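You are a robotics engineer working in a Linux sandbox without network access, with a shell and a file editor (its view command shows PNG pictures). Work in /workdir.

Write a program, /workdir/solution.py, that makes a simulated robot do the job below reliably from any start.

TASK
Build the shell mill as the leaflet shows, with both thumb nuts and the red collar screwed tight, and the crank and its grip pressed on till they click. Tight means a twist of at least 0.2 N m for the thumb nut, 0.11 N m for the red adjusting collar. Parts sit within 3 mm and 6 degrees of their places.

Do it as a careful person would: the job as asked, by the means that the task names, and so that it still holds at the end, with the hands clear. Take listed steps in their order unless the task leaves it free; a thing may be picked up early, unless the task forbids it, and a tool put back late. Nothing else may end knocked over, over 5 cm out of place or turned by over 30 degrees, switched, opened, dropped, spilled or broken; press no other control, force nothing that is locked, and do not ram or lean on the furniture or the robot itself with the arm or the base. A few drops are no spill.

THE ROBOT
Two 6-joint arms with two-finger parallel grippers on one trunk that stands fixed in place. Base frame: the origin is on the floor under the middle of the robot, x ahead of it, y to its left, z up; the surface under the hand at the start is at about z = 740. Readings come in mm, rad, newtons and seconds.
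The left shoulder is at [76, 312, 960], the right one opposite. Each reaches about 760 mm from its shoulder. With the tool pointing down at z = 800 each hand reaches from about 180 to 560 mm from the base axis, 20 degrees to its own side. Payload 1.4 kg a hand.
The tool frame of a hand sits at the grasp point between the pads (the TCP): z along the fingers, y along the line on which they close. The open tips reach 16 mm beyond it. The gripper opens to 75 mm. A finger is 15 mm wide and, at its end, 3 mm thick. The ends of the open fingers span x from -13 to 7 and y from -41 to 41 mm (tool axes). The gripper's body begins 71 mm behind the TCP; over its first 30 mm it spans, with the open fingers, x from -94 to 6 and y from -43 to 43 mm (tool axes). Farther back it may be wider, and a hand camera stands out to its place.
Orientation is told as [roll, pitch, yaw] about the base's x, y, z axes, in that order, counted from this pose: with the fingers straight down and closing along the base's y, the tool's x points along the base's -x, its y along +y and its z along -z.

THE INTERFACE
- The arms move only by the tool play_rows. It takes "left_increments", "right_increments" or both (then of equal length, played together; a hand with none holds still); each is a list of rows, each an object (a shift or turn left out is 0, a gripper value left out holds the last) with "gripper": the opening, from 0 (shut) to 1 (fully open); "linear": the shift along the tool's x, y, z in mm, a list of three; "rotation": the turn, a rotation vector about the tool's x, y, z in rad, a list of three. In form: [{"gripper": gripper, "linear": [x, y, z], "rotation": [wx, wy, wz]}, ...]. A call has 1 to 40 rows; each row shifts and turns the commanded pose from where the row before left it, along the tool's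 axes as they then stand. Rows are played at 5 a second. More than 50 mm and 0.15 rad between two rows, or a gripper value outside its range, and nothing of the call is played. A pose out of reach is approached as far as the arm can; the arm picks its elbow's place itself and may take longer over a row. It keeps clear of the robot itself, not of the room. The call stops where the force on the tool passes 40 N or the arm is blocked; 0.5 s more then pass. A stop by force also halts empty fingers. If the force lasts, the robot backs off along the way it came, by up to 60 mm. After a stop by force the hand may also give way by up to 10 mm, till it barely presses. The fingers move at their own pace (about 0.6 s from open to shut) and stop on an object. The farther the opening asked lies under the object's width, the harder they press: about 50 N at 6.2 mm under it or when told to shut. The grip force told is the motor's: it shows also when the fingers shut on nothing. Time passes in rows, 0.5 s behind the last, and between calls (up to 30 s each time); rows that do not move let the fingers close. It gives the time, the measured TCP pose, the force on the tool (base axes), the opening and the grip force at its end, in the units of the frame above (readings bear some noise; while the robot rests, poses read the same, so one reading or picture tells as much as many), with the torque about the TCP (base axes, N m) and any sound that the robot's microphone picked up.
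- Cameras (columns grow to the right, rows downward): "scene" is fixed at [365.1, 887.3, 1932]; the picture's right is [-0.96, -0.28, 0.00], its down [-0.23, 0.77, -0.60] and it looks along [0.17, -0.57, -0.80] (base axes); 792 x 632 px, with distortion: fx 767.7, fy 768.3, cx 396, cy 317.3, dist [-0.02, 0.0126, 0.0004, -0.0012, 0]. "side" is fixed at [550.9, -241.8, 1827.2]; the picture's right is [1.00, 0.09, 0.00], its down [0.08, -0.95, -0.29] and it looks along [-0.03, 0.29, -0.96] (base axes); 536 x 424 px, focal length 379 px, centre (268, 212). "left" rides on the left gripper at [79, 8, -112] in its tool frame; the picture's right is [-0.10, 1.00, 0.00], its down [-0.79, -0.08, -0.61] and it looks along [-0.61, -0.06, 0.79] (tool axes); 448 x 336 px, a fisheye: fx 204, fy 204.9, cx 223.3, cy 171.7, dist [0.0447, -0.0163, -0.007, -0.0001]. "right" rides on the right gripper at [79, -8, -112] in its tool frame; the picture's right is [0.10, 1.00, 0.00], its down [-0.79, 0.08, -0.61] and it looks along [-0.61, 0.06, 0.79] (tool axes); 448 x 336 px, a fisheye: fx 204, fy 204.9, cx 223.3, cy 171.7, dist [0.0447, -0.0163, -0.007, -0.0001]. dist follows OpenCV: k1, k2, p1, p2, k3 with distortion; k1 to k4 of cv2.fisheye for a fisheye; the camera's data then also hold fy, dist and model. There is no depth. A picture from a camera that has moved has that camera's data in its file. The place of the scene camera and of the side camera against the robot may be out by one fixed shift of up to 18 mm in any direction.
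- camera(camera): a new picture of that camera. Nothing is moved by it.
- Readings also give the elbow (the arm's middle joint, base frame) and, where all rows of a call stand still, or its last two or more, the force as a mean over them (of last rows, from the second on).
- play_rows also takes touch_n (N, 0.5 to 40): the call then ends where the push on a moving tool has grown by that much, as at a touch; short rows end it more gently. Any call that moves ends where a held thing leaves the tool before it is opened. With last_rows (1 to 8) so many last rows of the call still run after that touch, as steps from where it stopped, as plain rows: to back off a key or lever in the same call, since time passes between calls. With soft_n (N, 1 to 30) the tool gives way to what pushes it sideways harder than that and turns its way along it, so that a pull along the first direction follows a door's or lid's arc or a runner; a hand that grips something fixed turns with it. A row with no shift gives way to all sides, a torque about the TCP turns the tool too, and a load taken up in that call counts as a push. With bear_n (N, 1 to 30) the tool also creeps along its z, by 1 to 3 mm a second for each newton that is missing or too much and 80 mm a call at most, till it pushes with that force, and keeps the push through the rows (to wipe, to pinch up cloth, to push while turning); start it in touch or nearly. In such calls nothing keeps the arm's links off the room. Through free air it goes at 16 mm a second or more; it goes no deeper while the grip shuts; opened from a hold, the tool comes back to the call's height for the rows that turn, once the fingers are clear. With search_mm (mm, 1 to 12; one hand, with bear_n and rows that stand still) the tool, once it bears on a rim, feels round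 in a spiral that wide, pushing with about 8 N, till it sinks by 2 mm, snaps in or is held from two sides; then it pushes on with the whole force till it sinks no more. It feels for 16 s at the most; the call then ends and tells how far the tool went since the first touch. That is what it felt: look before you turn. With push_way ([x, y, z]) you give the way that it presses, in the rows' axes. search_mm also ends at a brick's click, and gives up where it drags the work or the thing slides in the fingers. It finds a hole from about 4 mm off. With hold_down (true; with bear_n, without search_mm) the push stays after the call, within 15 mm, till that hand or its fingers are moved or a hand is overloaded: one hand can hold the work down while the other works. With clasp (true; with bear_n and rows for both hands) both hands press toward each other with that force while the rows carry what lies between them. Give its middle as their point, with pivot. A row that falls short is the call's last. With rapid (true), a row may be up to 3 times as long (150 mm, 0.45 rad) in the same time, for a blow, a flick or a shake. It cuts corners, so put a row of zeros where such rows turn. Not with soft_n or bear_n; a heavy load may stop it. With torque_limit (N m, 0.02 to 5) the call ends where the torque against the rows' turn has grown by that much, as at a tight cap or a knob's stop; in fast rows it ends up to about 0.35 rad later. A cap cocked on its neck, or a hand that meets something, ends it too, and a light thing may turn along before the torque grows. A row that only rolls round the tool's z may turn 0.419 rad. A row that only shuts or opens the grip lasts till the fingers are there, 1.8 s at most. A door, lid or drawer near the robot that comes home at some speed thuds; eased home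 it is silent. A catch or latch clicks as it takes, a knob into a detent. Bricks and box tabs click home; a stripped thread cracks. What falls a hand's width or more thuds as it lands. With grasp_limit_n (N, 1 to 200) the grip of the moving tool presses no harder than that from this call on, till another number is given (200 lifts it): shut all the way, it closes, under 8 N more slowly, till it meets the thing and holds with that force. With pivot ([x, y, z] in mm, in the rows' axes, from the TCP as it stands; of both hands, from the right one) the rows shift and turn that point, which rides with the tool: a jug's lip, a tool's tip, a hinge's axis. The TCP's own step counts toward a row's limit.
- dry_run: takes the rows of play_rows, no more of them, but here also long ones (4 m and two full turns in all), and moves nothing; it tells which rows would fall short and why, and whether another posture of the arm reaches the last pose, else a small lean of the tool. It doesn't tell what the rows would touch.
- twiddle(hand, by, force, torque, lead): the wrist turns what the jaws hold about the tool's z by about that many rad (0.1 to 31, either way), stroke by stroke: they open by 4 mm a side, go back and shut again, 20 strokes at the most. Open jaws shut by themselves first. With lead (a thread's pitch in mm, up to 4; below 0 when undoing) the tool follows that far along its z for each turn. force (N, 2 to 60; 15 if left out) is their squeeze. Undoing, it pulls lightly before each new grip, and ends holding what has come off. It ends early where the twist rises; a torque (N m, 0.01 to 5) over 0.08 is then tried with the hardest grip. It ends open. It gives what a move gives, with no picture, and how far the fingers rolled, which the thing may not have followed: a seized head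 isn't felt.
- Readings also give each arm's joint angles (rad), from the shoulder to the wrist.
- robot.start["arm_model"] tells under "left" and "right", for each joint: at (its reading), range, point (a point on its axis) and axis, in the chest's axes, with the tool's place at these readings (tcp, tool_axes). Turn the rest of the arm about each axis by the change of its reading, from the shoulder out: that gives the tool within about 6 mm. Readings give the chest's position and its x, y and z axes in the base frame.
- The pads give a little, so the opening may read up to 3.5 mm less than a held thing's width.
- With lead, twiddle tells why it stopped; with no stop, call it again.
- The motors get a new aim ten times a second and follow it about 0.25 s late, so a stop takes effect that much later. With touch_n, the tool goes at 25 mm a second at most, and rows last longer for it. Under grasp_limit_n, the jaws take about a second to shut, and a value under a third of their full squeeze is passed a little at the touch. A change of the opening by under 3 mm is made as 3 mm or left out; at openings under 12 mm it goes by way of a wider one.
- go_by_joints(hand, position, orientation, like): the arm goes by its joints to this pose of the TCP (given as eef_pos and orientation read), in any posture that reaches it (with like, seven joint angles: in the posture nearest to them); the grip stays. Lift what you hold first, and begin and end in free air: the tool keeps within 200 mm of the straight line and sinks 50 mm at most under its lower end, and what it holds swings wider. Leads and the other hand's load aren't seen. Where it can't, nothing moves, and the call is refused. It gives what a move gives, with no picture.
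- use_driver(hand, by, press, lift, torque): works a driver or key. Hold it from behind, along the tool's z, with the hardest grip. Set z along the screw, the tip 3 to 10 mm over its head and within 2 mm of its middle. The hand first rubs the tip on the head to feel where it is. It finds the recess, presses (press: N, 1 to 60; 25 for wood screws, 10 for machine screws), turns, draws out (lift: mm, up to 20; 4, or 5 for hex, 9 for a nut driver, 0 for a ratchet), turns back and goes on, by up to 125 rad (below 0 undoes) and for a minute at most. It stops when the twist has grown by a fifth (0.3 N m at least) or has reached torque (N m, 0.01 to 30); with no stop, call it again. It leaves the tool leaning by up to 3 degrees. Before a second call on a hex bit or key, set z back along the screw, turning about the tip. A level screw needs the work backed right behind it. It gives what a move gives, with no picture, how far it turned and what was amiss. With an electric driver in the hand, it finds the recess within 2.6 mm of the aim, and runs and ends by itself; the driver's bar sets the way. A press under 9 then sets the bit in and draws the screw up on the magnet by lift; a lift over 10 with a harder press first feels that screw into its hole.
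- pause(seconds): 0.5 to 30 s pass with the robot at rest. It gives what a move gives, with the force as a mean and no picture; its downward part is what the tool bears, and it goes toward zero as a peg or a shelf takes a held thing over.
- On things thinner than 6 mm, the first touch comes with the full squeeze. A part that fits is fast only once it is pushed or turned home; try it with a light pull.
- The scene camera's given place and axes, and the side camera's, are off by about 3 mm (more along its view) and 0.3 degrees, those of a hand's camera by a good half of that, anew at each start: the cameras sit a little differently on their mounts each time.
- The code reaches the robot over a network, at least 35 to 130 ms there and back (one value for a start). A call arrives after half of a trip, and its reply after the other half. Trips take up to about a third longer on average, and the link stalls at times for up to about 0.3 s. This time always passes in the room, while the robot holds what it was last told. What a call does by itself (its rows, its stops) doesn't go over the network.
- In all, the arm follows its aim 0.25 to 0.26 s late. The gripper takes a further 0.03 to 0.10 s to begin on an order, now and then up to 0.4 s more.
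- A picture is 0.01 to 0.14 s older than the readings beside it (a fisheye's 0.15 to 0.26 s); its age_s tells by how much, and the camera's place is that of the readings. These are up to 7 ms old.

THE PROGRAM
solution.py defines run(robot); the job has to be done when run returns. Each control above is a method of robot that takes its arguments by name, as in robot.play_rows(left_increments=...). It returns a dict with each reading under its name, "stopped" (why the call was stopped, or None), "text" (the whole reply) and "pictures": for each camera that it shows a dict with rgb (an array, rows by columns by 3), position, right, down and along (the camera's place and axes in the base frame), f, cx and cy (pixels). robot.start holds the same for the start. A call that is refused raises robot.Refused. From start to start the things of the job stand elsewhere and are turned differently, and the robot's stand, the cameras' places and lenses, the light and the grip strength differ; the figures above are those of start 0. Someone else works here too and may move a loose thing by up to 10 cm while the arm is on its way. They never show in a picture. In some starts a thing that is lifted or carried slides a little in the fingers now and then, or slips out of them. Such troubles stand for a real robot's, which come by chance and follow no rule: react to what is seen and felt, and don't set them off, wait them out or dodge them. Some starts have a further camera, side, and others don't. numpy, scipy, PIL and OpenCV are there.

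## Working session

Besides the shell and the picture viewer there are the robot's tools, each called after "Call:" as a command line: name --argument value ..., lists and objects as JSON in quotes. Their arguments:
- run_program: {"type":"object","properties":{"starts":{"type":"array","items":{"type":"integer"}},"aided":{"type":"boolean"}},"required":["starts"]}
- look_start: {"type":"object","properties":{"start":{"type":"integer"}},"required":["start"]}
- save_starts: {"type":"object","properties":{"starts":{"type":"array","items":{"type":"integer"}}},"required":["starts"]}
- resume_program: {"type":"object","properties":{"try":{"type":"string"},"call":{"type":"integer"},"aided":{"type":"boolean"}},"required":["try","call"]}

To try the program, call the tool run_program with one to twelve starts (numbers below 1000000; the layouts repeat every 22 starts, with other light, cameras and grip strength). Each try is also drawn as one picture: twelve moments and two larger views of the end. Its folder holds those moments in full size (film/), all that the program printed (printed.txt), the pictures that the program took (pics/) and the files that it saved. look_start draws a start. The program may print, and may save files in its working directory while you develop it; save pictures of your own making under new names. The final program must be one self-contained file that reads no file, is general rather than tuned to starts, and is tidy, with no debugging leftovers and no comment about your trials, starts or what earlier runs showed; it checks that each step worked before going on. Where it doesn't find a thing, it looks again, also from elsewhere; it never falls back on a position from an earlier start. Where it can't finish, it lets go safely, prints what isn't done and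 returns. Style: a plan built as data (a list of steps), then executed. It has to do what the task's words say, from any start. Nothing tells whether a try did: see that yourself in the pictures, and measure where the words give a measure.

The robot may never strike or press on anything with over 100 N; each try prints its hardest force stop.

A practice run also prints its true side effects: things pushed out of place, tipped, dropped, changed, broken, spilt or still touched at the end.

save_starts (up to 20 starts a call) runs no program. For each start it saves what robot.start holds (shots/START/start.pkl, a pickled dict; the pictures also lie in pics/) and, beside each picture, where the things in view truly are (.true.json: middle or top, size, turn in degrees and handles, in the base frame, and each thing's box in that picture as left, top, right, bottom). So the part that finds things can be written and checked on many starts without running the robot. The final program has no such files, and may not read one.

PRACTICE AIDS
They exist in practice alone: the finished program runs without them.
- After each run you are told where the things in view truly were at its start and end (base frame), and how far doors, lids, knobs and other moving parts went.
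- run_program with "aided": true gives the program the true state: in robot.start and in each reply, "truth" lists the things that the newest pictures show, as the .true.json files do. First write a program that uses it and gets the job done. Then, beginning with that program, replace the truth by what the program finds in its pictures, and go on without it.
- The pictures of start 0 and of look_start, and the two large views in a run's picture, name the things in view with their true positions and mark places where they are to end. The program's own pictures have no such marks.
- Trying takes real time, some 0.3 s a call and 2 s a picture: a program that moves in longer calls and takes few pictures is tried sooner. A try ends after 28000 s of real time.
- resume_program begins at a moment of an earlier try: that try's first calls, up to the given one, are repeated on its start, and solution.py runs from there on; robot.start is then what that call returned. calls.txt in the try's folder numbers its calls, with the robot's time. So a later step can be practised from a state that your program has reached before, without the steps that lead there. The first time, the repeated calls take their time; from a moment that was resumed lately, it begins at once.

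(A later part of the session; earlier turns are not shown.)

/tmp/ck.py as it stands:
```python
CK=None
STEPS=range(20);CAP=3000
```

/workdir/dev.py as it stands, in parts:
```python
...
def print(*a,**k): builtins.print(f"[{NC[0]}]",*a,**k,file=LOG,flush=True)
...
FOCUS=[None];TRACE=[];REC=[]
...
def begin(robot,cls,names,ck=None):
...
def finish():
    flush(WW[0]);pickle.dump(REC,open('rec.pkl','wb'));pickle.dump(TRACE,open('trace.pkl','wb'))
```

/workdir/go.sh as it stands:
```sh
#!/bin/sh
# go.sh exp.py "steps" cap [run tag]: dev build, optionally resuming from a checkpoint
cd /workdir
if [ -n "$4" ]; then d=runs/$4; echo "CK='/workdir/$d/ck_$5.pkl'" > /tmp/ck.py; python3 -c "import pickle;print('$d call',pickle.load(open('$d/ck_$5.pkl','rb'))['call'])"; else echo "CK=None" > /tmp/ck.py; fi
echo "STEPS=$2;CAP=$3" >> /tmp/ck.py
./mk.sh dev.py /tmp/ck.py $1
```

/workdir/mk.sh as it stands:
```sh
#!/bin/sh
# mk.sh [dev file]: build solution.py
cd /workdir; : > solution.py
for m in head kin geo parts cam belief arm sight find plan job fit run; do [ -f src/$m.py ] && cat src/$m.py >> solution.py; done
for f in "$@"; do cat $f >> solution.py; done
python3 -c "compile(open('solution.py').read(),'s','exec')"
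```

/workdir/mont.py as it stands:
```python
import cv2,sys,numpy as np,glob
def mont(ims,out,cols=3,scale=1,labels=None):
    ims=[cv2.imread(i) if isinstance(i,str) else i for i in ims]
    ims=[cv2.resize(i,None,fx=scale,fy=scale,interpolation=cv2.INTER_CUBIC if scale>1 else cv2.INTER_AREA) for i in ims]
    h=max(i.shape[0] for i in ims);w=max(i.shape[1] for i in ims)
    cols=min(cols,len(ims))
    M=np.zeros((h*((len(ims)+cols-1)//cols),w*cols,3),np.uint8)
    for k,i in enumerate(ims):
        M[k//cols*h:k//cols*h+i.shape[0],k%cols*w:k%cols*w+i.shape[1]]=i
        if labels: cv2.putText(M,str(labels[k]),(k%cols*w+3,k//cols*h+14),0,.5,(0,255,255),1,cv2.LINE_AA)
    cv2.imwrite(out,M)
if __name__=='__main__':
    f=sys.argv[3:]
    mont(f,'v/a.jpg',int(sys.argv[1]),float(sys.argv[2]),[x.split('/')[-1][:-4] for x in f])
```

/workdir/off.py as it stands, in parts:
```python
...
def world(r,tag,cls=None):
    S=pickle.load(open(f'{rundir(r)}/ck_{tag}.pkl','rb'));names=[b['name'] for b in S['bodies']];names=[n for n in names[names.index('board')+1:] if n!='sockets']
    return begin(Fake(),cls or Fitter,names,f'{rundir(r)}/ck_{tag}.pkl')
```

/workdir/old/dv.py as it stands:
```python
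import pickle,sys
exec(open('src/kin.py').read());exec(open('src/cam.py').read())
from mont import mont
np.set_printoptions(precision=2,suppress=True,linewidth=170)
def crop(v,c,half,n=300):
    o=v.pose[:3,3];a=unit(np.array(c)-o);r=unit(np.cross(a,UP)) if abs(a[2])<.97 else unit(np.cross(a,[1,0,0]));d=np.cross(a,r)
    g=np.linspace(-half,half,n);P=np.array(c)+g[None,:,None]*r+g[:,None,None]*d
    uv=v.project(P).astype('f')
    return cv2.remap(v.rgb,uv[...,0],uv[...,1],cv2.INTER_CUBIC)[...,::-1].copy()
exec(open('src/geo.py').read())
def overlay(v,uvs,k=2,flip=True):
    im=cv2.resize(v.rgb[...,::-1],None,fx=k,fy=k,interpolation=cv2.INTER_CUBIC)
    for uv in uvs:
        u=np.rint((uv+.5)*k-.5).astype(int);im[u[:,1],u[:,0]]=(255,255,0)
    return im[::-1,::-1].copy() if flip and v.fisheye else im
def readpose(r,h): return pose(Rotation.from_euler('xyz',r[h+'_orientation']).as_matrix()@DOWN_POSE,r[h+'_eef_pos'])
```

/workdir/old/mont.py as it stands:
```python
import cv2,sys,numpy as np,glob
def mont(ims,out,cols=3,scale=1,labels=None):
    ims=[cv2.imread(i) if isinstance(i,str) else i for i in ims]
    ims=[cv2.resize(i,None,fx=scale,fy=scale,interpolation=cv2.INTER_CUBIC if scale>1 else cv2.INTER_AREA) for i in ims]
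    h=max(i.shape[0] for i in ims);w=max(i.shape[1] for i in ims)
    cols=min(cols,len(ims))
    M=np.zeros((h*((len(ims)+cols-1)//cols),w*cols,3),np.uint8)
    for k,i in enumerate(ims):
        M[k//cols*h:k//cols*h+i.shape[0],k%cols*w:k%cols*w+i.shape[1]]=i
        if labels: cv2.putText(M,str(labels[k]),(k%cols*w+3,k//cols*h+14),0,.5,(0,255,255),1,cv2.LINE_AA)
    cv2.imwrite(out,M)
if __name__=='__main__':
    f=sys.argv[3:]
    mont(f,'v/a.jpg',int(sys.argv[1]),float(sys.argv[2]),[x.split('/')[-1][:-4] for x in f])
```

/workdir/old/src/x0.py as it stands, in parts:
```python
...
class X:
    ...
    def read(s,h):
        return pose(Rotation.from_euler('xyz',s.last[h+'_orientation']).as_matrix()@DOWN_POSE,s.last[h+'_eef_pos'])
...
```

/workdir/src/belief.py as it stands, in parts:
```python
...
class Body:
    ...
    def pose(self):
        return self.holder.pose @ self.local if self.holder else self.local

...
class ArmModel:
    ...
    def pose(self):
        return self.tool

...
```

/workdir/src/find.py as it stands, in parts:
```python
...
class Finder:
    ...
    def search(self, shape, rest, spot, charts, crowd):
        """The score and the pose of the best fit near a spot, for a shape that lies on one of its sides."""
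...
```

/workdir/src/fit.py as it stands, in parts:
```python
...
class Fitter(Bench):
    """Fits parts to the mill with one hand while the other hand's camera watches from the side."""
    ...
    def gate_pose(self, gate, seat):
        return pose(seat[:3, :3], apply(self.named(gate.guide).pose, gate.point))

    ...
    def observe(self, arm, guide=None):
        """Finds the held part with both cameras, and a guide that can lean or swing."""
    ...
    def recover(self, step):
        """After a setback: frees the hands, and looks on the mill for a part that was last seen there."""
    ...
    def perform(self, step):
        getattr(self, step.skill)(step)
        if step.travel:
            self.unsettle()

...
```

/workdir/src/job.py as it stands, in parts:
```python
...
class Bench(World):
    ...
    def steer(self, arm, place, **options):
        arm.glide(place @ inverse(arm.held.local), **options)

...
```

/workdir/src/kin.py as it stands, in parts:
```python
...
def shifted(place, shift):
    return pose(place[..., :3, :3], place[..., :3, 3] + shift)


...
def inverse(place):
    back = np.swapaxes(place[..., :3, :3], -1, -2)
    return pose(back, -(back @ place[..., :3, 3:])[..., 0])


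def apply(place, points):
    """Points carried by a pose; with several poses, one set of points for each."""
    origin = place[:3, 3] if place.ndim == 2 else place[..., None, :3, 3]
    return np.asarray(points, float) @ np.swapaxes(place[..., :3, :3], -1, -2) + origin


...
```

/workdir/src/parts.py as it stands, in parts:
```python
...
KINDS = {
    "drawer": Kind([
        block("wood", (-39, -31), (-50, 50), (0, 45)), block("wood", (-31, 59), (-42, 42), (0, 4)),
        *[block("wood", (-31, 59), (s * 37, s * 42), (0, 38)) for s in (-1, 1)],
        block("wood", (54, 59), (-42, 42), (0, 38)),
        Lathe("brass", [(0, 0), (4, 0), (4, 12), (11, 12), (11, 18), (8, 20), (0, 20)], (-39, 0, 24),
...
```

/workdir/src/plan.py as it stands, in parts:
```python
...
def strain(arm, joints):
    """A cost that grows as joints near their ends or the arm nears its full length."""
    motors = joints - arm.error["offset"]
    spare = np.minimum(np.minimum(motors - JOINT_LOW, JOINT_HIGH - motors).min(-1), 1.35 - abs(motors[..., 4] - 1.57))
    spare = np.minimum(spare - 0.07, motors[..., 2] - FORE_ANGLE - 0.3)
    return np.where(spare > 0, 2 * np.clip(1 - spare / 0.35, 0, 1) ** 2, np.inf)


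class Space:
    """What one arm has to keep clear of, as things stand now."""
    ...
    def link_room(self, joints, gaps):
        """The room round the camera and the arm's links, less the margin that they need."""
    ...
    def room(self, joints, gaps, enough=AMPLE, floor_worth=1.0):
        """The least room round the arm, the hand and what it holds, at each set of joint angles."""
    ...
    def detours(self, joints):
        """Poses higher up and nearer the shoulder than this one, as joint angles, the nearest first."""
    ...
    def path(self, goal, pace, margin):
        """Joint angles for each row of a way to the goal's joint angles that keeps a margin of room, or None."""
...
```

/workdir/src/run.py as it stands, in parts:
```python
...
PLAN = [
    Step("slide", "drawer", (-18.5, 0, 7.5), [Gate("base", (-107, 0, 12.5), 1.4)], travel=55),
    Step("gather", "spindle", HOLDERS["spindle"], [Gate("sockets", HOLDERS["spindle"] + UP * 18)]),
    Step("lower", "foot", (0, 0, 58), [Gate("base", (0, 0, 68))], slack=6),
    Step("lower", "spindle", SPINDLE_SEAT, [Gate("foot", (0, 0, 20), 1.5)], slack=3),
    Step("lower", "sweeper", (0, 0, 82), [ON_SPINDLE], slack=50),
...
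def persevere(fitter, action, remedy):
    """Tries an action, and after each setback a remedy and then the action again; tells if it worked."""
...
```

```bash
cd /workdir && cat src/plan.py
```

```text
# ---------------------------------------------------------------- keeping clear, paths and viewpoints

PLATFORM = np.array([160.0, 435.0, 840.0])
SIDEWAYS = np.array([False, True, False])
AMPLE = 25.0
LINK_RADII = np.array([12, 12, 12, 17, 36, 42, 42, 45, 36, 36, 36, 45], float)
HAND_RADII = np.array([14, 25, 36, 40] * 2, float)


def link_balls(hand, points, axes, tool):
    """Centres of the balls that cover the camera on its bar, the wrist and the forearm."""
    y = 8.0 * SIDE[hand]
    near = apply(tool, [(10, y / 2, -120), (35, y, -120), (60, y, -120), (84, y, -118), (-44, 0, -120), (-44, 0, -165)])
    elbow, wrist = points[..., 2:3, :], points[..., 3:4, :]
    motor = points[..., 4:5, :] + 50 * SIDE[hand] * axes[..., 4:5, :]
    return np.concatenate([near, motor, wrist + (elbow - wrist) * np.linspace(0, 1, 5)[:, None]], -2)


def hand_distance(points, gap):
    """How far points in the tool's frame lie from the fingers and the palm."""
    beside = np.column_stack([points[:, 0], abs(points[:, 1]) - gap / 2, points[:, 2]])
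    return np.minimum(FINGER.shape.distance(beside), PALM.solids[0].distance(points) - 3)


def platform_distance(points):
    """How far points lie from the platform that the arms stand on."""
    return norm(np.maximum(np.where(SIDEWAYS, abs(points), points) - PLATFORM, 0))


def strain(arm, joints):
    """A cost that grows as joints near their ends or the arm nears its full length."""
    motors = joints - arm.error["offset"]
    spare = np.minimum(np.minimum(motors - JOINT_LOW, JOINT_HIGH - motors).min(-1), 1.35 - abs(motors[..., 4] - 1.57))
    spare = np.minimum(spare - 0.07, motors[..., 2] - FORE_ANGLE - 0.3)
    return np.where(spare > 0, 2 * np.clip(1 - spare / 0.35, 0, 1) ** 2, np.inf)


class Space:
    """What one arm has to keep clear of, as things stand now."""

    def __init__(self, world, arm, skip=(), other_joints=None):
        self.world, self.arm, other = world, arm, world.other(arm)
        self.held = arm.held if arm.held not in skip else None
        points = np.vstack([apply(body.pose, body.shape.skin) for body in world.things
                            if body not in skip and body is not arm.held])
        cells = (points // 14) @ [1.0, 1e3, 1e6]
        self.points = points[np.argsort(cells)]
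        _, self.firsts, self.counts = np.unique(np.sort(cells), return_index=True, return_counts=True)
        self.centres = (self.points[self.firsts] // 14 + 0.5) * 14
        self.tree = KDTree(points)
        hand = [(x, s * (other.gap / 2 + y), z) for s in (-1, 1)
                for x, y, z in ((0, 0, 5), (-12, 3, -18), (-25, 12, -55), (-65, 12, -72))]
        frames = other.frames(np.array([other.joints] if other_joints is None else other_joints))
        self.other = np.hstack([link_balls(other.name, *frames), apply(frames[2], hand)]).reshape(-1, 3)
        self.other_radii = np.resize(np.append(LINK_RADII, HAND_RADII), len(self.other))

    def link_room(self, joints, gaps):
        """The room round the camera and the arm's links, less the margin that they need."""
        arm = self.arm
        balls = link_balls(arm.name, *arm.frames(joints))
        room = (np.minimum(self.tree.query(balls, distance_upper_bound=80)[0], self.world.open_air(balls) + 3) - LINK_RADII - 5).min(1)
        points, axes, tool = frames_for(arm.name, joints - arm.error["offset"])
        ends = np.concatenate([link_balls(arm.name, points, axes, tool)[:, 3:8], tool[:, None, :3, 3]], 1)
        sizes = np.append(LINK_RADII[3:8], 30.0)
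        bounds = np.where(SIDEWAYS, np.multiply.outer(gaps / 2 + 24, FINGER_BOUNDS), FINGER_BOUNDS)
        platform = np.hstack([platform_distance(ends) - sizes - 12, 4 * platform_distance(apply(tool, bounds) - 10 * UP) - 40])
        upper = points[:, 1:2] + (points[:, 2:3] - points[:, 1:2]) * np.linspace(-0.25, 1, 6)[:, None]
        own = norm(ends[:, :, None] - upper[:, None]).min(2) - sizes - 55
        apart = (cdist(balls.reshape(-1, 3), self.other) - self.other_radii).min(1).reshape(len(balls), -1) - LINK_RADII - 10
        return np.column_stack([room, platform, own, apart]).min(1)

    def floor_room(self, tools, gaps):
        """The room under the fingers."""
        skin = apply(tools, FINGER_RIM)
        spread = (tools[:, :3, 1] * np.reshape(gaps, (-1, 1)) / 2)[:, None] + tools[:, None, :3, 1] * FINGER_RIM[:, 1:2]
        middle = skin - tools[:, None, :3, 1] * FINGER_RIM[:, 1:2]
        return np.minimum(self.world.open_air(middle + spread), self.world.open_air(middle - spread)).min(1)

    def nearest(self, frames, middle, radius, distance, enough):
        """For each frame, the least distance(points in the frame, its index) of any obstacle point."""
        back, room = inverse(frames), np.full(len(frames), enough)
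        index, cell = np.nonzero(cdist(apply(frames, [middle])[:, 0], self.centres) < radius + enough + 12)

        def measure(points):
            return distance(np.einsum("nij,nj->ni", back[index, :3, :3], points) + back[index, :3, 3], index)

        close = measure(self.centres[cell]) < enough + 12
        counts = self.counts[cell[close]]
        index = np.repeat(index[close], counts)
        members = np.repeat(self.firsts[cell[close]] - np.cumsum(counts) + counts, counts) + np.arange(counts.sum())
        np.minimum.at(room, index, measure(self.points[members]))
        return room

    def room(self, joints, gaps, enough=AMPLE, floor_worth=1.0):
        """The least room round the arm, the hand and what it holds, at each set of joint angles."""
        tools, gaps = self.arm.frames(joints)[2], np.broadcast_to(gaps, len(joints))
        apart = hand_distance(apply(inverse(tools), self.other).reshape(-1, 3), np.repeat(gaps, len(self.other)))
        rooms = [self.link_room(joints, gaps), self.floor_room(tools, gaps) * floor_worth,
                 (apart.reshape(len(tools), -1) - self.other_radii).min(1) - 5,
                 self.nearest(tools, (-40, 0, -55), 100, lambda points, index: hand_distance(points, gaps[index]), enough)]
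        if self.held:
            shape, places = self.held.shape, tools @ self.held.local
            rooms += [self.world.open_air(apply(places, shape.skin[::3])).min(1),
                      self.nearest(places, shape.middle, shape.radius, lambda points, _: shape.distance(points), enough)]
        return np.nanmin(rooms, 0)

    def line(self, start, end, pace):
        """Joint angles from start to end that move the hand about pace millimetres each."""
        probes = apply(self.arm.frames(np.linspace(start, end, 5))[2], [(0, 0, 10), (80, 0, -115), (-44, 0, -170)])
        length = max(norm(np.diff(probes, axis=0)).sum(0).max(), 250 * abs(end - start).max())
        return np.linspace(start, end, 2 + int(length / pace))[1:]

    def detours(self, joints):
        """Poses higher up and nearer the shoulder than this one, as joint angles, the nearest first."""
        tool = self.arm.frames(joints)[2]
        inward = unit((SHOULDER[self.arm.name] - tool[:3, 3]) * [1, 1, 0])
        shifts = [UP * up + inward * back for up, back in ((40, 0), (0, 60), (90, 0), (50, 70), (150, 20), (110, 90), (40, 140),
                                                           (215, 30), (190, 110), (250, 90), (130, 190), (250, 190))]
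        options = self.arm.joints_at(shifted(tool, np.array(shifts)))
        return [joints, *options[strain(self.arm, options) < np.inf]]

    def path(self, goal, pace, margin):
        """Joint angles for each row of a way to the goal's joint angles that keeps a margin of room, or None."""
        start, gap = self.arm.joints, self.arm.gap
        ends = self.room(np.array([start, goal]), gap)
        tips = self.arm.frames(np.array([start, goal]))[2][:, :3, 3]
        verdicts = {}

        def clear(a, b):
            key = a.tobytes() + b.tobytes()
            if key not in verdicts:
                joints = self.line(a, b, 14.0)
                needed = np.minimum((ends - 2 + 0.1 * cdist(self.arm.frames(joints)[2][:, :3, 3], tips)).min(1), margin)
                verdicts[key] = np.all(self.room(joints, gap, margin + 1.0) > needed)
            return verdicts[key]

        middles = [[]] + [[joints_for(self.arm.name, pose(attitude(0.0, 0.6), (x, y * SIDE[self.arm.name], 1030)))]
                          for x, y in ((380, 300), (400, 150))]
        routes = [[start, a, *middle, b, goal] for a in self.detours(start) for b in self.detours(goal) for middle in middles]
        for route in sorted(routes, key=lambda route: norm(np.diff(route, axis=0)).sum()):
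            legs = [(a, b) for a, b in zip(route, route[1:]) if a is not b]
            if all(clear(a, b) for a, b in legs[:1] + legs[:0:-1]):
                return np.vstack([self.line(a, b, pace) for a, b in legs])
        return None

    def viewpoints(self, points, cost, subject=None):
        """Clear joint angles from which the camera shows the points, the best by cost(eye - points) first."""
        arm, point = self.arm, points.mean(0)
        away = point - SHOULDER[arm.name]
        bearing, rise, distance, aside, dip = (grid.ravel() for grid in np.meshgrid(
            math.atan2(away[1], away[0]) + np.arange(-90, 91, 15) * DEGREE, np.arange(5, 80, 12) * DEGREE,
            [130.0, 155.0, 185.0, 225.0, 280.0, 340.0], [-0.6, 0.0, 0.6], [0.0, 0.27, 0.52]))
        offsets = distance[:, None] * swung(-swung(*np.eye(3)[:2], bearing)[0], UP, rise)[0]
        rotations = attitude(bearing + aside + 0.1 * SIDE[arm.name], 0.913 - rise + dip)
        tools = pose(rotations, point + offsets - rotations @ arm.mount[:3, 3])
        joints = arm.joints_at(tools)
        costs = cost(offsets) + 0.3 * strain(arm, joints) + 0.3 * abs(aside) + 0.1 * abs(joints[:, 5])
        costs = np.where((aside == 0) & (dip == 0), np.inf, costs + self.world.whims(len(costs)))
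        order = np.argsort(costs)[:np.isfinite(costs).sum()]
        clear = (index for batch in np.array_split(order, len(order) // 60 + 1) if len(batch)
                 for index in batch[self.room(joints[batch], arm.gap) > 20])
        other = self.world.other(arm)
        blockers = [(body.shape, body.pose) for body in self.world.things if body not in (subject, arm.held, other.held)]
        blockers += other.hand_at(other.tool)

        def total(index):
            camera = tools[index] @ arm.mount
            shown = arm.lens.shows(arm.lens.pixels(apply(inverse(camera), points)), 20)
            return costs[index] - 4 * np.mean(shown & unhidden(camera[:3, 3], points, blockers + arm.hand_at(tools[index])))

        return joints[sorted(itertools.islice(clear, 60), key=total)]


# ---------------------------------------------------------------- choosing grasps

PITCHES = np.union1d(np.arange(-180, 180, 10), np.arange(-35, 70, 10)) * DEGREE
SPARE_GAP, FLOOR_WORTH = 14.0, 3.0


class Grasps:
    """All the ways to hold a kind of part; those that differ only by a likeness of the part share a family."""

    def __init__(self, kind):
        rows = [(bite, tool) for bite in kind.bites for tool in bite.tools(
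            *(grid.ravel() for grid in np.meshgrid(np.radians(bite.headings), PITCHES)))]
        self.bites, self.tools = [bite for bite, _ in rows], np.array([tool for _, tool in rows])
        self.widths, self.costs, grazes = np.array([(bite.width, bite.cost, bite.graze) for bite in self.bites]).T
        self.gaps = np.minimum(self.widths + SPARE_GAP, FULL_GAP)
        marks = (kind.likenesses[:, None] @ self.tools).reshape(-1, len(rows), 16) @ np.sqrt(np.arange(2.5, 18))
        _, firsts, self.family = np.unique(marks.min(0).round(6), return_index=True, return_inverse=True)
        rooms = np.array([hand_distance(apply(inverse(self.tools[index]), kind.shape.skin), self.widths[index] + 3).min()
                          for index in firsts])
        self.costs[rooms[self.family] + grazes < 1.2] = np.inf

    def by_family(self, costs):
        least = np.full(self.family.max() + 1, np.inf)
        np.minimum.at(least, self.family, costs)
        return least


@cache
def grasps_of(kind):
    return Grasps(kind)


@dataclass(eq=False)
class Stop:
    """A pose in which a part is taken or left, the way to it, from how far off it may slide there, and the push it needs."""
    place: np.ndarray
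    way: np.ndarray
    slack: float = 0.0
    push: float = 0.0
    cost: float = 0.0


@dataclass
class Move:
    """One pick and place: the tool in the part's frame, the next stop, the pose there, and how far short to let go."""
    arm: Arm
    bite: Bite
    grasp: np.ndarray
    stop: Stop
    place: np.ndarray
    short: float


class Router:
    """Finds the cheapest chain of picks and places that brings a part to one of some goals."""

    def __init__(self, world, body):
        self.world, self.body, self.grasps = world, body, grasps_of(body.kind)
        self.spaces = [Space(world, arm, [body], [world.other(arm).home]) for arm in world.arms.values()]
        self.costs, self.tables, self.shorts = {}, {}, {}

    def rough_costs(self, stop):
        """Rates each arm's grasps at a stop, leaving out the things round it."""
        tools = stop.place @ self.grasps.tools
        tried = np.flatnonzero(np.isfinite(self.grasps.costs) & (tools[:, 2, 2] < 0.2) & (abs(tools[:, 2, 1]) < 0.75))
        tried = tried[FLOOR_WORTH * self.spaces[0].floor_room(tools[tried], self.grasps.gaps[tried]) > 2.0]
        self.costs[stop] = np.full((2, len(tools)), np.inf)
        for costs, space in zip(self.costs[stop], self.spaces):
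            there, before = (space.arm.joints_at(shifted(tools[tried], share * stop.way)) for share in (0, 1))
            twist = 0.3 * (there[:, 4] - 1.57) ** 2 + 0.1 * there[:, 5] ** 2
            total = strain(space.arm, there) + strain(space.arm, before) + np.nan_to_num(twist)
            if stop.push:
                total += np.fmax(stop.push - space.arm.might(there), 0)
            costs[tried] = total + self.grasps.costs[tried] + stop.cost + self.world.whims(len(tried))
        self.tables[stop] = np.concatenate([self.grasps.by_family(costs) for costs in self.costs[stop]]) + 0.8

    def exact_costs(self, stop):
        """Adds what the lack of room round each grasp costs, and finds how near the stop each one gets."""
        length = norm(stop.way)
        offs = np.array([off for off in (0, 3, 6, 10, 16, 23, 31, 40, *range(50, 400, 12)) if off < length] + [length])
        offs = offs if stop.slack else np.append(offs[:-1:3], length)
        self.shorts[stop] = np.zeros_like(self.costs[stop])
        skin = self.body.shape.skin[::1 + len(self.body.shape.skin) // 400]
        for costs, shorts, space in zip(self.costs[stop], self.shorts[stop], self.spaces):
            tried = np.flatnonzero(np.isfinite(costs))
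            for batch in np.array_split(tried, len(tried) // 30 + 1) if len(tried) else ():
                tools = shifted((stop.place @ self.grasps.tools[batch])[:, None], np.outer(offs, stop.way / length)).reshape(-1, 4, 4)
                gaps = np.repeat(self.grasps.gaps[batch], len(offs))
                room = space.room(space.arm.joints_at(tools), gaps, 10.0, FLOOR_WORTH)
                if not stop.slack:
                    own = hand_distance(apply(inverse(tools) @ stop.place, skin).reshape(-1, 3), np.repeat(gaps, len(skin)))
                    room = np.minimum(room, 3 * own.reshape(len(tools), -1).min(1))
                room = np.minimum.accumulate(room.reshape(len(batch), -1)[:, ::-1], 1)[:, ::-1]
                extra = np.where((room > 2.0) & (offs <= stop.slack), 6 / np.maximum(room, 1) - 0.6 + offs / 8, np.inf)
                costs[batch] += extra.min(1)
                shorts[batch] = offs[extra.argmin(1)]
        self.tables[stop] = np.concatenate([self.grasps.by_family(costs) for costs in self.costs[stop]])

    def hardship(self, place):
        """What the best grasp costs that lifts the part from a pose."""
        stop = Stop(place, UP * 32)
        self.rough_costs(stop)
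        self.exact_costs(stop)
        return self.tables[stop].min()

    def chain(self, layers):
        """The cost of the best chain through one stop of each layer, its stops, and the holds between them."""
        reached, trail = np.zeros(len(layers[0])), []
        tables = [np.array([self.tables[stop] for stop in layer]) for layer in layers]
        for before, after in zip(tables, tables[1:]):
            taken = reached[:, None] + before
            left = taken.min(0) + after
            reached = left.min(1)
            trail.append((left.argmin(1), taken.argmin(0)))
        index, holds = [reached.argmin()], []
        for hold_for, stop_for in reversed(trail):
            holds.insert(0, hold_for[index[0]])
            index.insert(0, stop_for[holds[0]])
        return reached.min(), [layer[k] for layer, k in zip(layers, index)], holds

    def checked_chain(self, layers):
        for stop in itertools.chain(*layers):
            if stop not in self.tables:
                self.rough_costs(stop)
        for _ in range(25):
            cost, stops, holds = self.chain(layers)
            unchecked = [stop for stop in (stops[0], *stops[::-1]) if stop not in self.shorts]
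            if cost == np.inf or not unchecked:
                return cost + 4 * len(holds), stops, holds
            self.exact_costs(unchecked[0])
        return np.inf, [], []

    def first_move(self, start, goals, halts):
        """The first move of the best chain; halts() gives the stops where the part may be put down on the way."""
        best = self.checked_chain([[start], goals])
        between_stops = halts() if best[0] > 13 else []
        for count in (1, 2, 3):
            if between_stops and best[0] > 6 + 7 * count:
                best = min(best, self.checked_chain([[start], *[between_stops] * count, goals]), key=lambda each: each[0])
        cost, stops, holds = best
        if cost == np.inf:
            raise Setback(f"no grasp brings the {self.body.name} to its place")
        side, family = divmod(holds[0], len(self.tables[start]) // 2)
        take, leave = (np.where(self.grasps.family == family, self.costs[stop][side], np.inf).argmin() for stop in stops[:2])
        place = stops[1].place @ self.grasps.tools[leave] @ inverse(self.grasps.tools[take])
        print(f"  route {self.body.name} cost {cost:.1f} n {len(holds)} checked {len(self.shorts)}")  #DEV
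        return Move(self.spaces[side].arm, self.grasps.bites[take], self.grasps.tools[take], stops[1], place,
                    self.shorts[stops[1]][side, leave])
```

```bash
cd /workdir && cat off.py dv.py | head -50; cat > g2.py <<'E'
from off import *
w=world('036_start23','f1147');a=w.arms['left'];s=Space(w,a)
print(a.gap,s.room(a.joints[None],a.gap),s.link_room(a.joints[None],np.array([a.gap])),strain(a,a.joints),a.joints,len(s.detours(a.joints)),apply(inverse(w.mill.pose),a.tool[:3,3]))
for m in (2,0,-2,-5): 
    p=s.path(a.home,8,m);print(m,p is not None and s.room(p,a.gap).round(1)[:20])
b=w.arms['right'];print(b.joints-b.home)
E
python3 g2.py
```

```text
from dv import *
import builtins
_d=open('dev.py').read().replace("LOG=open('log.txt','w')","LOG=sys.stdout")
exec(compile(_d,'dev.py','exec'))
class Fake:
    Refused=Exception
    start=pickle.load(open('shots/0/start.pkl','rb'))
def rundir(r): return f'runs/{r}' if os.path.isdir(f'runs/{r}') else sorted(glob.glob(f'runs/{r}*'))[-1]
def world(r,tag,cls=None):
    S=pickle.load(open(f'{rundir(r)}/ck_{tag}.pkl','rb'));names=[b['name'] for b in S['bodies']];names=[n for n in names[names.index('board')+1:] if n!='sockets']
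    return begin(Fake(),cls or Fitter,names,f'{rundir(r)}/ck_{tag}.pkl')
import pickle,sys,os,glob
for _m in 'head kin geo parts cam belief arm sight find plan job fit run'.split():
    if os.path.exists(f'src/{_m}.py'): exec(compile(open(f'src/{_m}.py').read(),f'src/{_m}.py','exec'))
from mont import mont
np.set_printoptions(precision=2,suppress=True,linewidth=170)
def crop(v,c,half,n=300,pts=()):
    c=np.array(c);o=v.pose[:3,3];a=unit(c-o);r=unit(np.cross(a,UP)) if abs(a[2])<.97 else unit(np.cross(a,[1,0,0]));d=np.cross(a,r)
    g=np.linspace(-half,half,n);P=c+g[None,:,None]*r+g[:,None,None]*d
    uv=v.project(P).astype('f');im=cv2.remap(v.rgb,uv[...,0],uv[...,1],cv2.INTER_CUBIC)[...,::-1].copy()
    for P in pts:
        Q=(P-o)/((P-o)@a)[:,None]*np.linalg.norm(c-o)
        for u in (np.c_[Q@r,Q@d]/half+1)/2*(n-1):
            if abs(u).max()<5000: cv2.circle(im,tuple(int(x*8) for x in u),6,(255,255,0),-1,cv2.LINE_AA,3)
    return im
def overlay(v,uvs,k=2,flip=True):
    im=cv2.resize(v.rgb[...,::-1],None,fx=k,fy=k,interpolation=cv2.INTER_CUBIC)
    for uv in uvs:
        u=np.rint((uv+.5)*k-.5).astype(int);im[u[:,1],u[:,0]]=(255,255,0)
    return im[::-1,::-1].copy() if flip and v.fisheye else im
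[1147] 24.5 [4.07] [26.53] 0.0 [ 0.85  0.85  1.36  0.93  1.9  -1.59] 10 [-82.67 -82.02  82.41]
[1147] 2 False
[1147] 0 [ 3.   2.6  1.9  1.2  2.9  8.1  9.5 12.  15.6 22.2 19.2 16.8 13.2  7.3  3.   1.7  0.   0.8  2.8  4.4]
[1147] -2 [ 3.   2.6  1.9  1.2  2.9  8.1  9.5 12.  15.6 22.2 19.2 16.8 13.2  7.3  3.   1.7  0.   0.8  2.8  4.4]
[1147] -5 [ 1.5 -1.7 -2.1 -2.2 -0.9  6.8 11.8  9.8  8.   2.3 -1.  -3.6 -4.  -3.7 -2.  -0.5  0.2  1.5  3.6  3.1]
[1147] [-0.  0.  0. -0. -0. -0.]
```

```bash
cd /workdir && cat > g1.py <<'E'
import glob,re,sys,numpy as np
rows=[]
for d in sorted(glob.glob('runs/0[123]*')):
    try: L=open(d+'/log.txt').read()
    except: continue
    m=re.search(r'CHECKPOINT 0 .*?CHECKPOINT [12] ',L,re.S)
    if not m: continue
    g=None;arm=''
    for l in m.group(0).split('\n'):
        if 'lowered' in l: break
        v=re.search(r'\] +(gate miss|sink|move) +(.*)',l)
        if not v: continue
        if v[1]=='move': arm=v[2][0];continue
        x=[float(t) for b in re.findall(r'\[(.*?)\]',v[2]) for t in b.split()]
        if len(x)<6: continue
        if v[1]=='gate miss': g=x
        elif g: rows.append((d[5:],arm,g[1]+59*np.radians(g[5]),g[2]-59*np.radians(g[4]),x[0]>-3.5,x[0],x[1],x[2]));g=None
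R=np.array([r[2:] for r in rows if 'start38' not in r[0]],float);A=np.array([r[1] for r in rows if 'start38' not in r[0]])
for k,n in ((0,'y'),(1,'z')):
    for lo,hi in ((-9,-1),(-1,-.3),(-.3,.3),(.3,1),(1,9)):
        m=(R[:,k]>lo)&(R[:,k]<=hi)&(A=='r');print(n,lo,hi,m.sum(),R[m,2].mean().round(2))
E
python3 g1.py; python3 sh.py 036_start38 1-60 75 440 1 "(-50,0,35)"; python3 - <<'E'
import cv2
im=cv2.imread('/workdir/v/a.jpg');print(im.shape);cv2.imwrite('/workdir/v/a.jpg',im[:880])
E
```

```text
y -9 -1 2 0.5
y -1 -0.3 12 0.58
y -0.3 0.3 10 0.6
y 0.3 1 7 0.57
y 1 9 2 1.0
z -9 -1 0 nan
z -1 -0.3 10 0.2
z -0.3 0.3 5 0.6
z 0.3 1 11 0.91
z 1 9 7 0.71
(3080, 1760, 3)/workdir/g1.py:21: RuntimeWarning: Mean of empty slice.
  m=(R[:,k]>lo)&(R[:,k]<=hi)&(A=='r');print(n,lo,hi,m.sum(),R[m,2].mean().round(2))
numpy/_core/_methods.py:144: RuntimeWarning: invalid value encountered in scalar divide
  ret = ret.dtype.type(ret / rcount)
```

View /workdir/v/a.jpg

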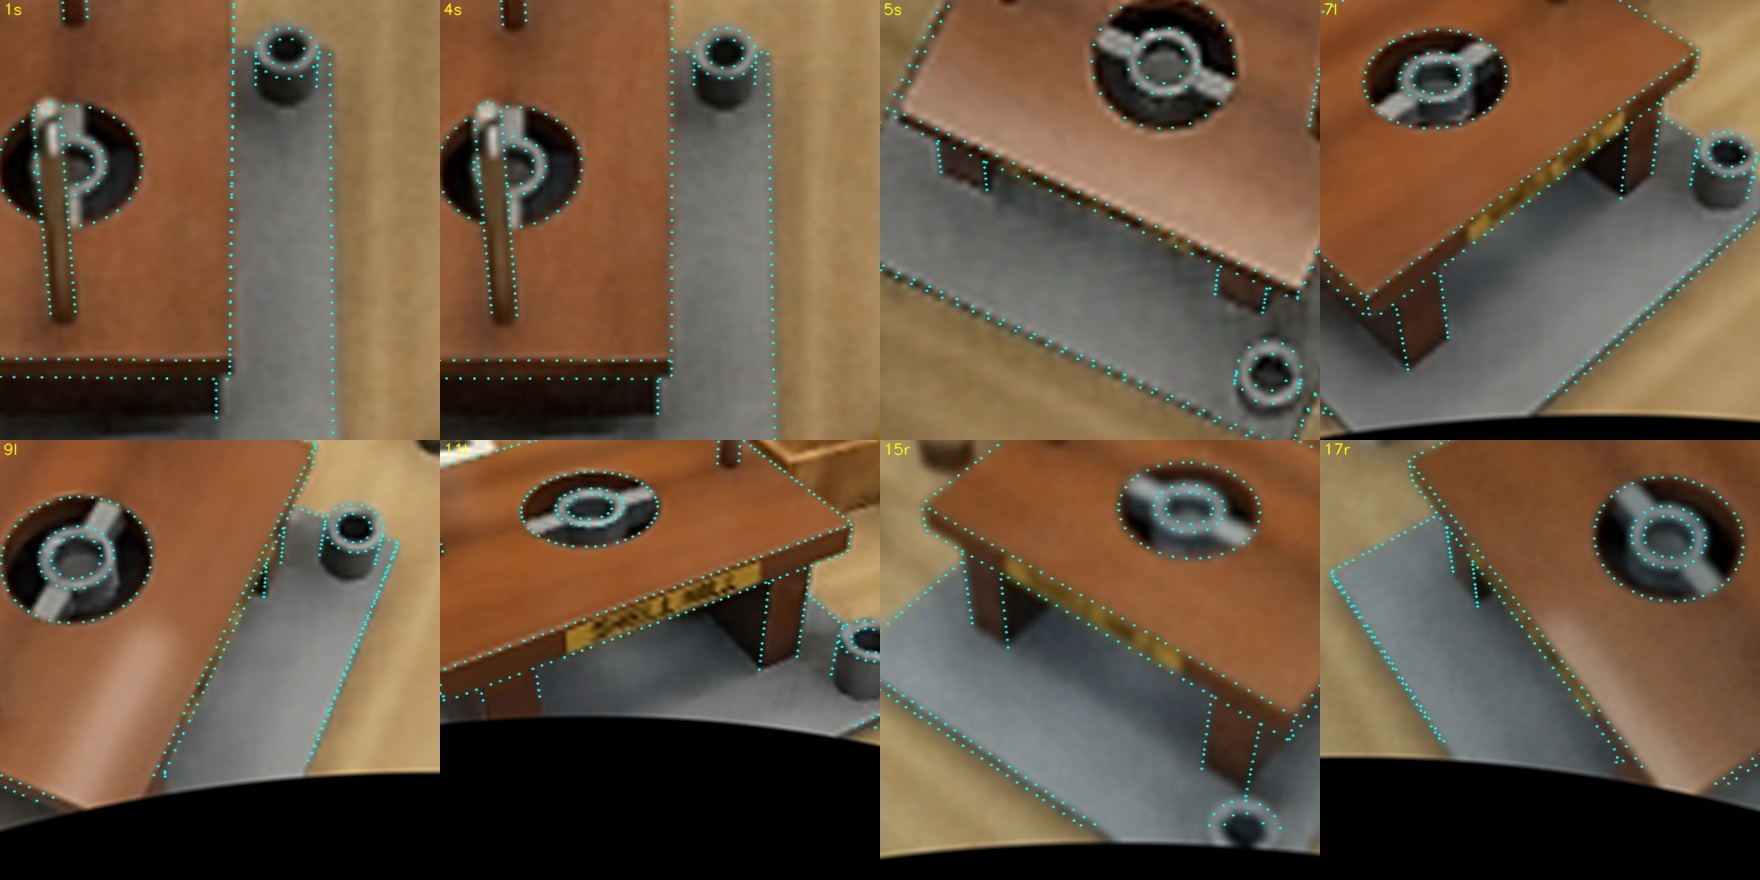

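```bash
cd /workdir && cat > exp8.py <<'E'
NAMES=[k for k in KINDS if k!='nut']+['left nut','right nut']
class Cap(Exception): pass
def trouble_log(w): pass
def pg(self,arm,gate,seat,back):
    body=arm.held
    if body.name!='drawer': return _pg(self,arm,gate,seat,back)
    for runup in (0,1):
      for dz in (-2,0,2):
        for dy in (-3,-1.5,0,1.5,3):
            off=self.mill.pose[:3,:3]@[0,dy,dz]
            g=lambda d: shifted(self.gate_pose(gate,seat),off+back*d)
            self.steer(arm,g(16),free=False)
            if not runup:
                self.steer(arm,g(5),pace=3.0)
            if not runup or dy==0: self.observe(arm)
            m0=(body.pose-self.gate_pose(gate,seat))[:3,3]
            self.steer(arm,g(-8),pace=2.0+runup,free=False)
            m1=(body.pose-self.gate_pose(gate,seat))[:3,3]
            print('TRY',runup,dy,dz,m0.round(1),m1.round(1),'OK' if m1[0]>4.5 else '--',arm.reply[arm.name+'_wrist_force'],arm.reply[arm.name+'_wrist_torque'])
    self.steer(arm,g(16),free=False)
    raise Cap()
_pg=Fitter.pass_gate;Fitter.pass_gate=pg
def run(robot):
    w=begin(robot,Fitter,NAMES,CK)
    try:
        if CK or persevere(w,w.prepare,lambda:None):
            s=PLAN[0];FOCUS[0]=s.part
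            persevere(w,lambda:w.perform(s),lambda:w.recover(s))
    except Exception: print('CRASH',traceback.format_exc()[-300:])
    finish()
E
./go.sh exp8.py "[0]" 3000 036_start38 0
```

```text
runs/036_start38 call 78
```

Call:
resume_program --try "036_start38" --call 78 --aided true

```text
start 38: the program ran to its end; ended at 410 s after 148 calls; force stops 0; side effects: smill drawer is still touched; picture: runs/037_start38/film.png
truly, at the start (base frame, mm): meal drawer middle [575.0, -224.0, 771.0], turned -4.0 degrees; brass foot bush middle [567.0, 89.0, 759.0], turned 43.0 degrees; mill spindle middle [530.0, 95.0, 822.0], turned -90.0 degrees; orange sweeper middle [301.0, -322.0, 755.0], turned 94.0 degrees; cone burr middle [460.0, 197.0, 761.0], turned -138.0 degrees; feed worm middle [437.0, -346.0, 761.0], turned -136.0 degrees; burr housing middle [540.0, 210.0, 765.0], turned -90.0 degrees; ring burr middle [305.0, -425.0, 762.0], turned -174.0 degrees; green hopper middle [544.0, -407.0, 769.0], turned 135.0 degrees; finger guard middle [329.0, 234.0, 756.0], turned 10.0 degrees; mill bridge middle [429.0, 386.0, 759.0], turned -18.0 degrees; white top bush middle [467.0, 95.0, 760.0], turned 59.0 degrees; burr brush middle [490.0, 320.0, 794.0], turned -90.0 degrees; thumb nut middle [368.0, 23.0, 756.0], turned 54.0 degrees; thumb nut middle [256.0, 10.0, 753.0], turned -86.0 degrees; red adjusting collar middle [571.0, 323.0, 760.0], turned 41.0 degrees
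truly, at the end (base frame, mm): meal drawer middle [381.0, -47.0, 778.0], turned -90.0 degrees; brass foot bush middle [567.0, 89.0, 759.0], turned 43.0 degrees; mill spindle middle [530.0, 95.0, 822.0], turned -90.0 degrees; orange sweeper middle [301.0, -322.0, 755.0], turned 94.0 degrees; cone burr middle [460.0, 197.0, 761.0], turned -138.0 degrees; feed worm middle [437.0, -346.0, 761.0], turned -136.0 degrees; burr housing middle [540.0, 210.0, 765.0], turned -90.0 degrees; ring burr middle [305.0, -425.0, 762.0], turned -174.0 degrees; green hopper middle [544.0, -407.0, 769.0], turned 135.0 degrees; finger guard middle [329.0, 234.0, 756.0], turned 10.0 degrees; mill bridge middle [429.0, 386.0, 759.0], turned -18.0 degrees; white top bush middle [467.0, 95.0, 760.0], turned 59.0 degrees; burr brush middle [490.0, 320.0, 794.0], turned -90.0 degrees; thumb nut middle [488.0, -302.0, 756.0], turned -2.0 degrees; thumb nut middle [256.0, 10.0, 753.0], turned -86.0 degrees; red adjusting collar middle [571.0, 323.0, 760.0], turned 41.0 degrees
```

```bash
cd /workdir && grep -E "TRY|move" runs/037_start38/log.txt | cut -c1-150
```

```text
[81]   move right (0, 0, 9.5) from [-137.   73.    7.] h55 p0 to [ -16. -251.    0.] h-0 p-0 short 0.0 cpu 0.8
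[101]   move right (5, 39.5, 27) from [  71. -173.   21.] h85 p40 to [-73.  -0.  12.] h-0 p40 short 0.0 cpu 0.3
[119] TRY 0 -3 -2 [-6.2 -4.7 -2.1] [ 1.8 -4.6 -2.5] -- [-10.5, -7.5, 3.0] [0.13, -0.27, -0.33]
[124] TRY 0 -1.5 -2 [-5.1 -0.5 -1.6] [ 2.1 -3.1 -2.9] -- [-6.1, -4.4, 1.7] [0.07, -0.25, -0.29]
[129] TRY 0 0 -2 [-4.7 -0.2 -2.1] [ 2.5 -1.9 -2.8] -- [-7.0, -4.8, 1.5] [0.05, -0.22, -0.3]
[134] TRY 0 1.5 -2 [-4.3  1.8 -0.8] [ 6.1  0.7 -2.8] OK [-4.0, -3.4, 1.2] [0.02, -0.03, -0.06]
[139] TRY 0 3 -2 [-6.3  2.4 -2.1] [ 7.4  2.2 -2.3] OK [-4.7, -3.9, 0.0] [0.09, -0.1, -0.09]
[144] TRY 0 -3 0 [-4.7 -2.3  0.3] [ 1.4 -4.9 -1.4] -- [-7.4, -4.1, 1.4] [0.0, -0.05, -0.24]
[149] TRY 0 -1.5 0 [-6.1 -2.9  0.3] [ 1.7 -4.8 -1.5] -- [-8.4, -5.8, 1.7] [-0.04, -0.21, -0.35]
[154] TRY 0 0 0 [-4.7  0.6  0. ] [ 6.6  0.1 -0.8] OK [-3.8, -4.0, 0.7] [0.05, -0.07, -0.05]
[159] TRY 0 1.5 0 [-4.7  1.5  0.6] [7.6 1.5 0.3] OK [-3.2, -3.1, 0.3] [0.05, -0.11, -0.1]
[164] TRY 0 3 0 [-4.8  2.5  0.8] [ 7.3  1.5 -0.5] OK [-3.4, -3.5, 0.2] [0.04, -0.1, -0.08]
[169] TRY 0 -3 2 [-5.6 -3.   1.6] [ 1.2 -4.7 -0.3] -- [-6.9, -3.8, 0.6] [0.02, -0.24, -0.29]
[174] TRY 0 -1.5 2 [-5.3 -2.2  1.4] [ 0.8 -4.   0.1] -- [-7.4, -5.3, 1.2] [0.11, -0.24, -0.27]
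[179] TRY 0 0 2 [-5.1 -0.5  1.7] [ 1.  -2.5 -0.6] -- [-6.7, -3.2, 0.9] [0.02, -0.19, -0.32]
[184] TRY 0 1.5 2 [-5.3  0.2  2. ] [8.7 2.  2.1] OK [-3.8, -4.0, 0.6] [0.12, -0.11, -0.06]
[189] TRY 0 3 2 [-6.   1.3  1.4] [ 0.3  0.3 -1. ] -- [-6.7, -4.4, 1.1] [0.1, -0.24, -0.11]
[191] TRY 1 -3 -2 [-14.9  -1.3  -2.2] [ 1.4 -5.2 -2.4] -- [-6.9, -5.2, 2.2] [0.1, -0.25, -0.26]
[193] TRY 1 -1.5 -2 [-15.1  -0.3  -2.3] [ 1.5 -2.9 -2.9] -- [-7.4, -4.3, 2.0] [0.07, -0.24, -0.32]
[197] TRY 1 0 -2 [-15.9   1.3  -2.1] [ 8.2 -0.4 -1.9] OK [-5.8, -5.6, -0.4] [0.19, -0.15, -0.16]
[199] TRY 1 1.5 -2 [-14.7   3.7  -1.6] [ 0.7 -0.8 -2. ] -- [-8.6, -4.7, 1.9] [0.09, -0.34, -0.14]
[201] TRY 1 3 -2 [-15.4   4.2  -2.6] [ 0.7  1.3 -2.2] -- [-6.5, -3.9, 2.3] [0.12, -0.3, -0.13]
[203] TRY 1 -3 0 [-15.7  -1.7   0.5] [ 1.5 -4.4 -2.6] -- [-7.6, -4.6, 0.6] [0.08, -0.2, -0.27]
[205] TRY 1 -1.5 0 [-15.1   0.9   0.6] [ 0.8 -3.3 -2.1] -- [-7.9, -4.1, 1.6] [0.07, -0.23, -0.35]
[209] TRY 1 0 0 [-13.9   1.5  -0.5] [ 5.2 -0.6 -0.9] OK [-4.2, -3.1, -0.1] [0.08, -0.01, -0.07]
[211] TRY 1 1.5 0 [-15.    3.5  -0.3] [ 0.7  1.1 -2.2] -- [-4.8, -2.1, 1.7] [0.13, -0.24, -0.12]
[213] TRY 1 3 0 [-15.4   4.8   0.6] [ 0.5  1.7 -2.3] -- [-5.9, -3.4, 0.8] [0.13, -0.28, -0.1]
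[215] TRY 1 -3 2 [-14.8  -1.7   3.1] [ 0.5 -4.   0.1] -- [-6.7, -4.7, 2.0] [0.02, -0.23, -0.31]
[217] TRY 1 -1.5 2 [-14.2   0.5   2.9] [ 9.  -0.4  2.2] OK [-3.4, -4.1, -0.3] [0.11, -0.09, -0.04]
[221] TRY 1 0 2 [-13.9   3.2   2.3] [ 7.9 -0.4  2.1] OK [-2.8, -3.4, 0.2] [0.07, -0.1, -0.09]
[223] TRY 1 1.5 2 [-16.5   1.    1.6] [0.4 0.4 0.1] -- [-6.7, -4.2, 1.5] [0.11, -0.2, -0.13]
[225] TRY 1 3 2 [-14.5   5.6   1.8] [-0.   1.6  2.3] -- [-7.3, -5.4, 2.2] [0.07, -0.04, -0.08]
[226] CRASH place, goal.way, move.short)
```

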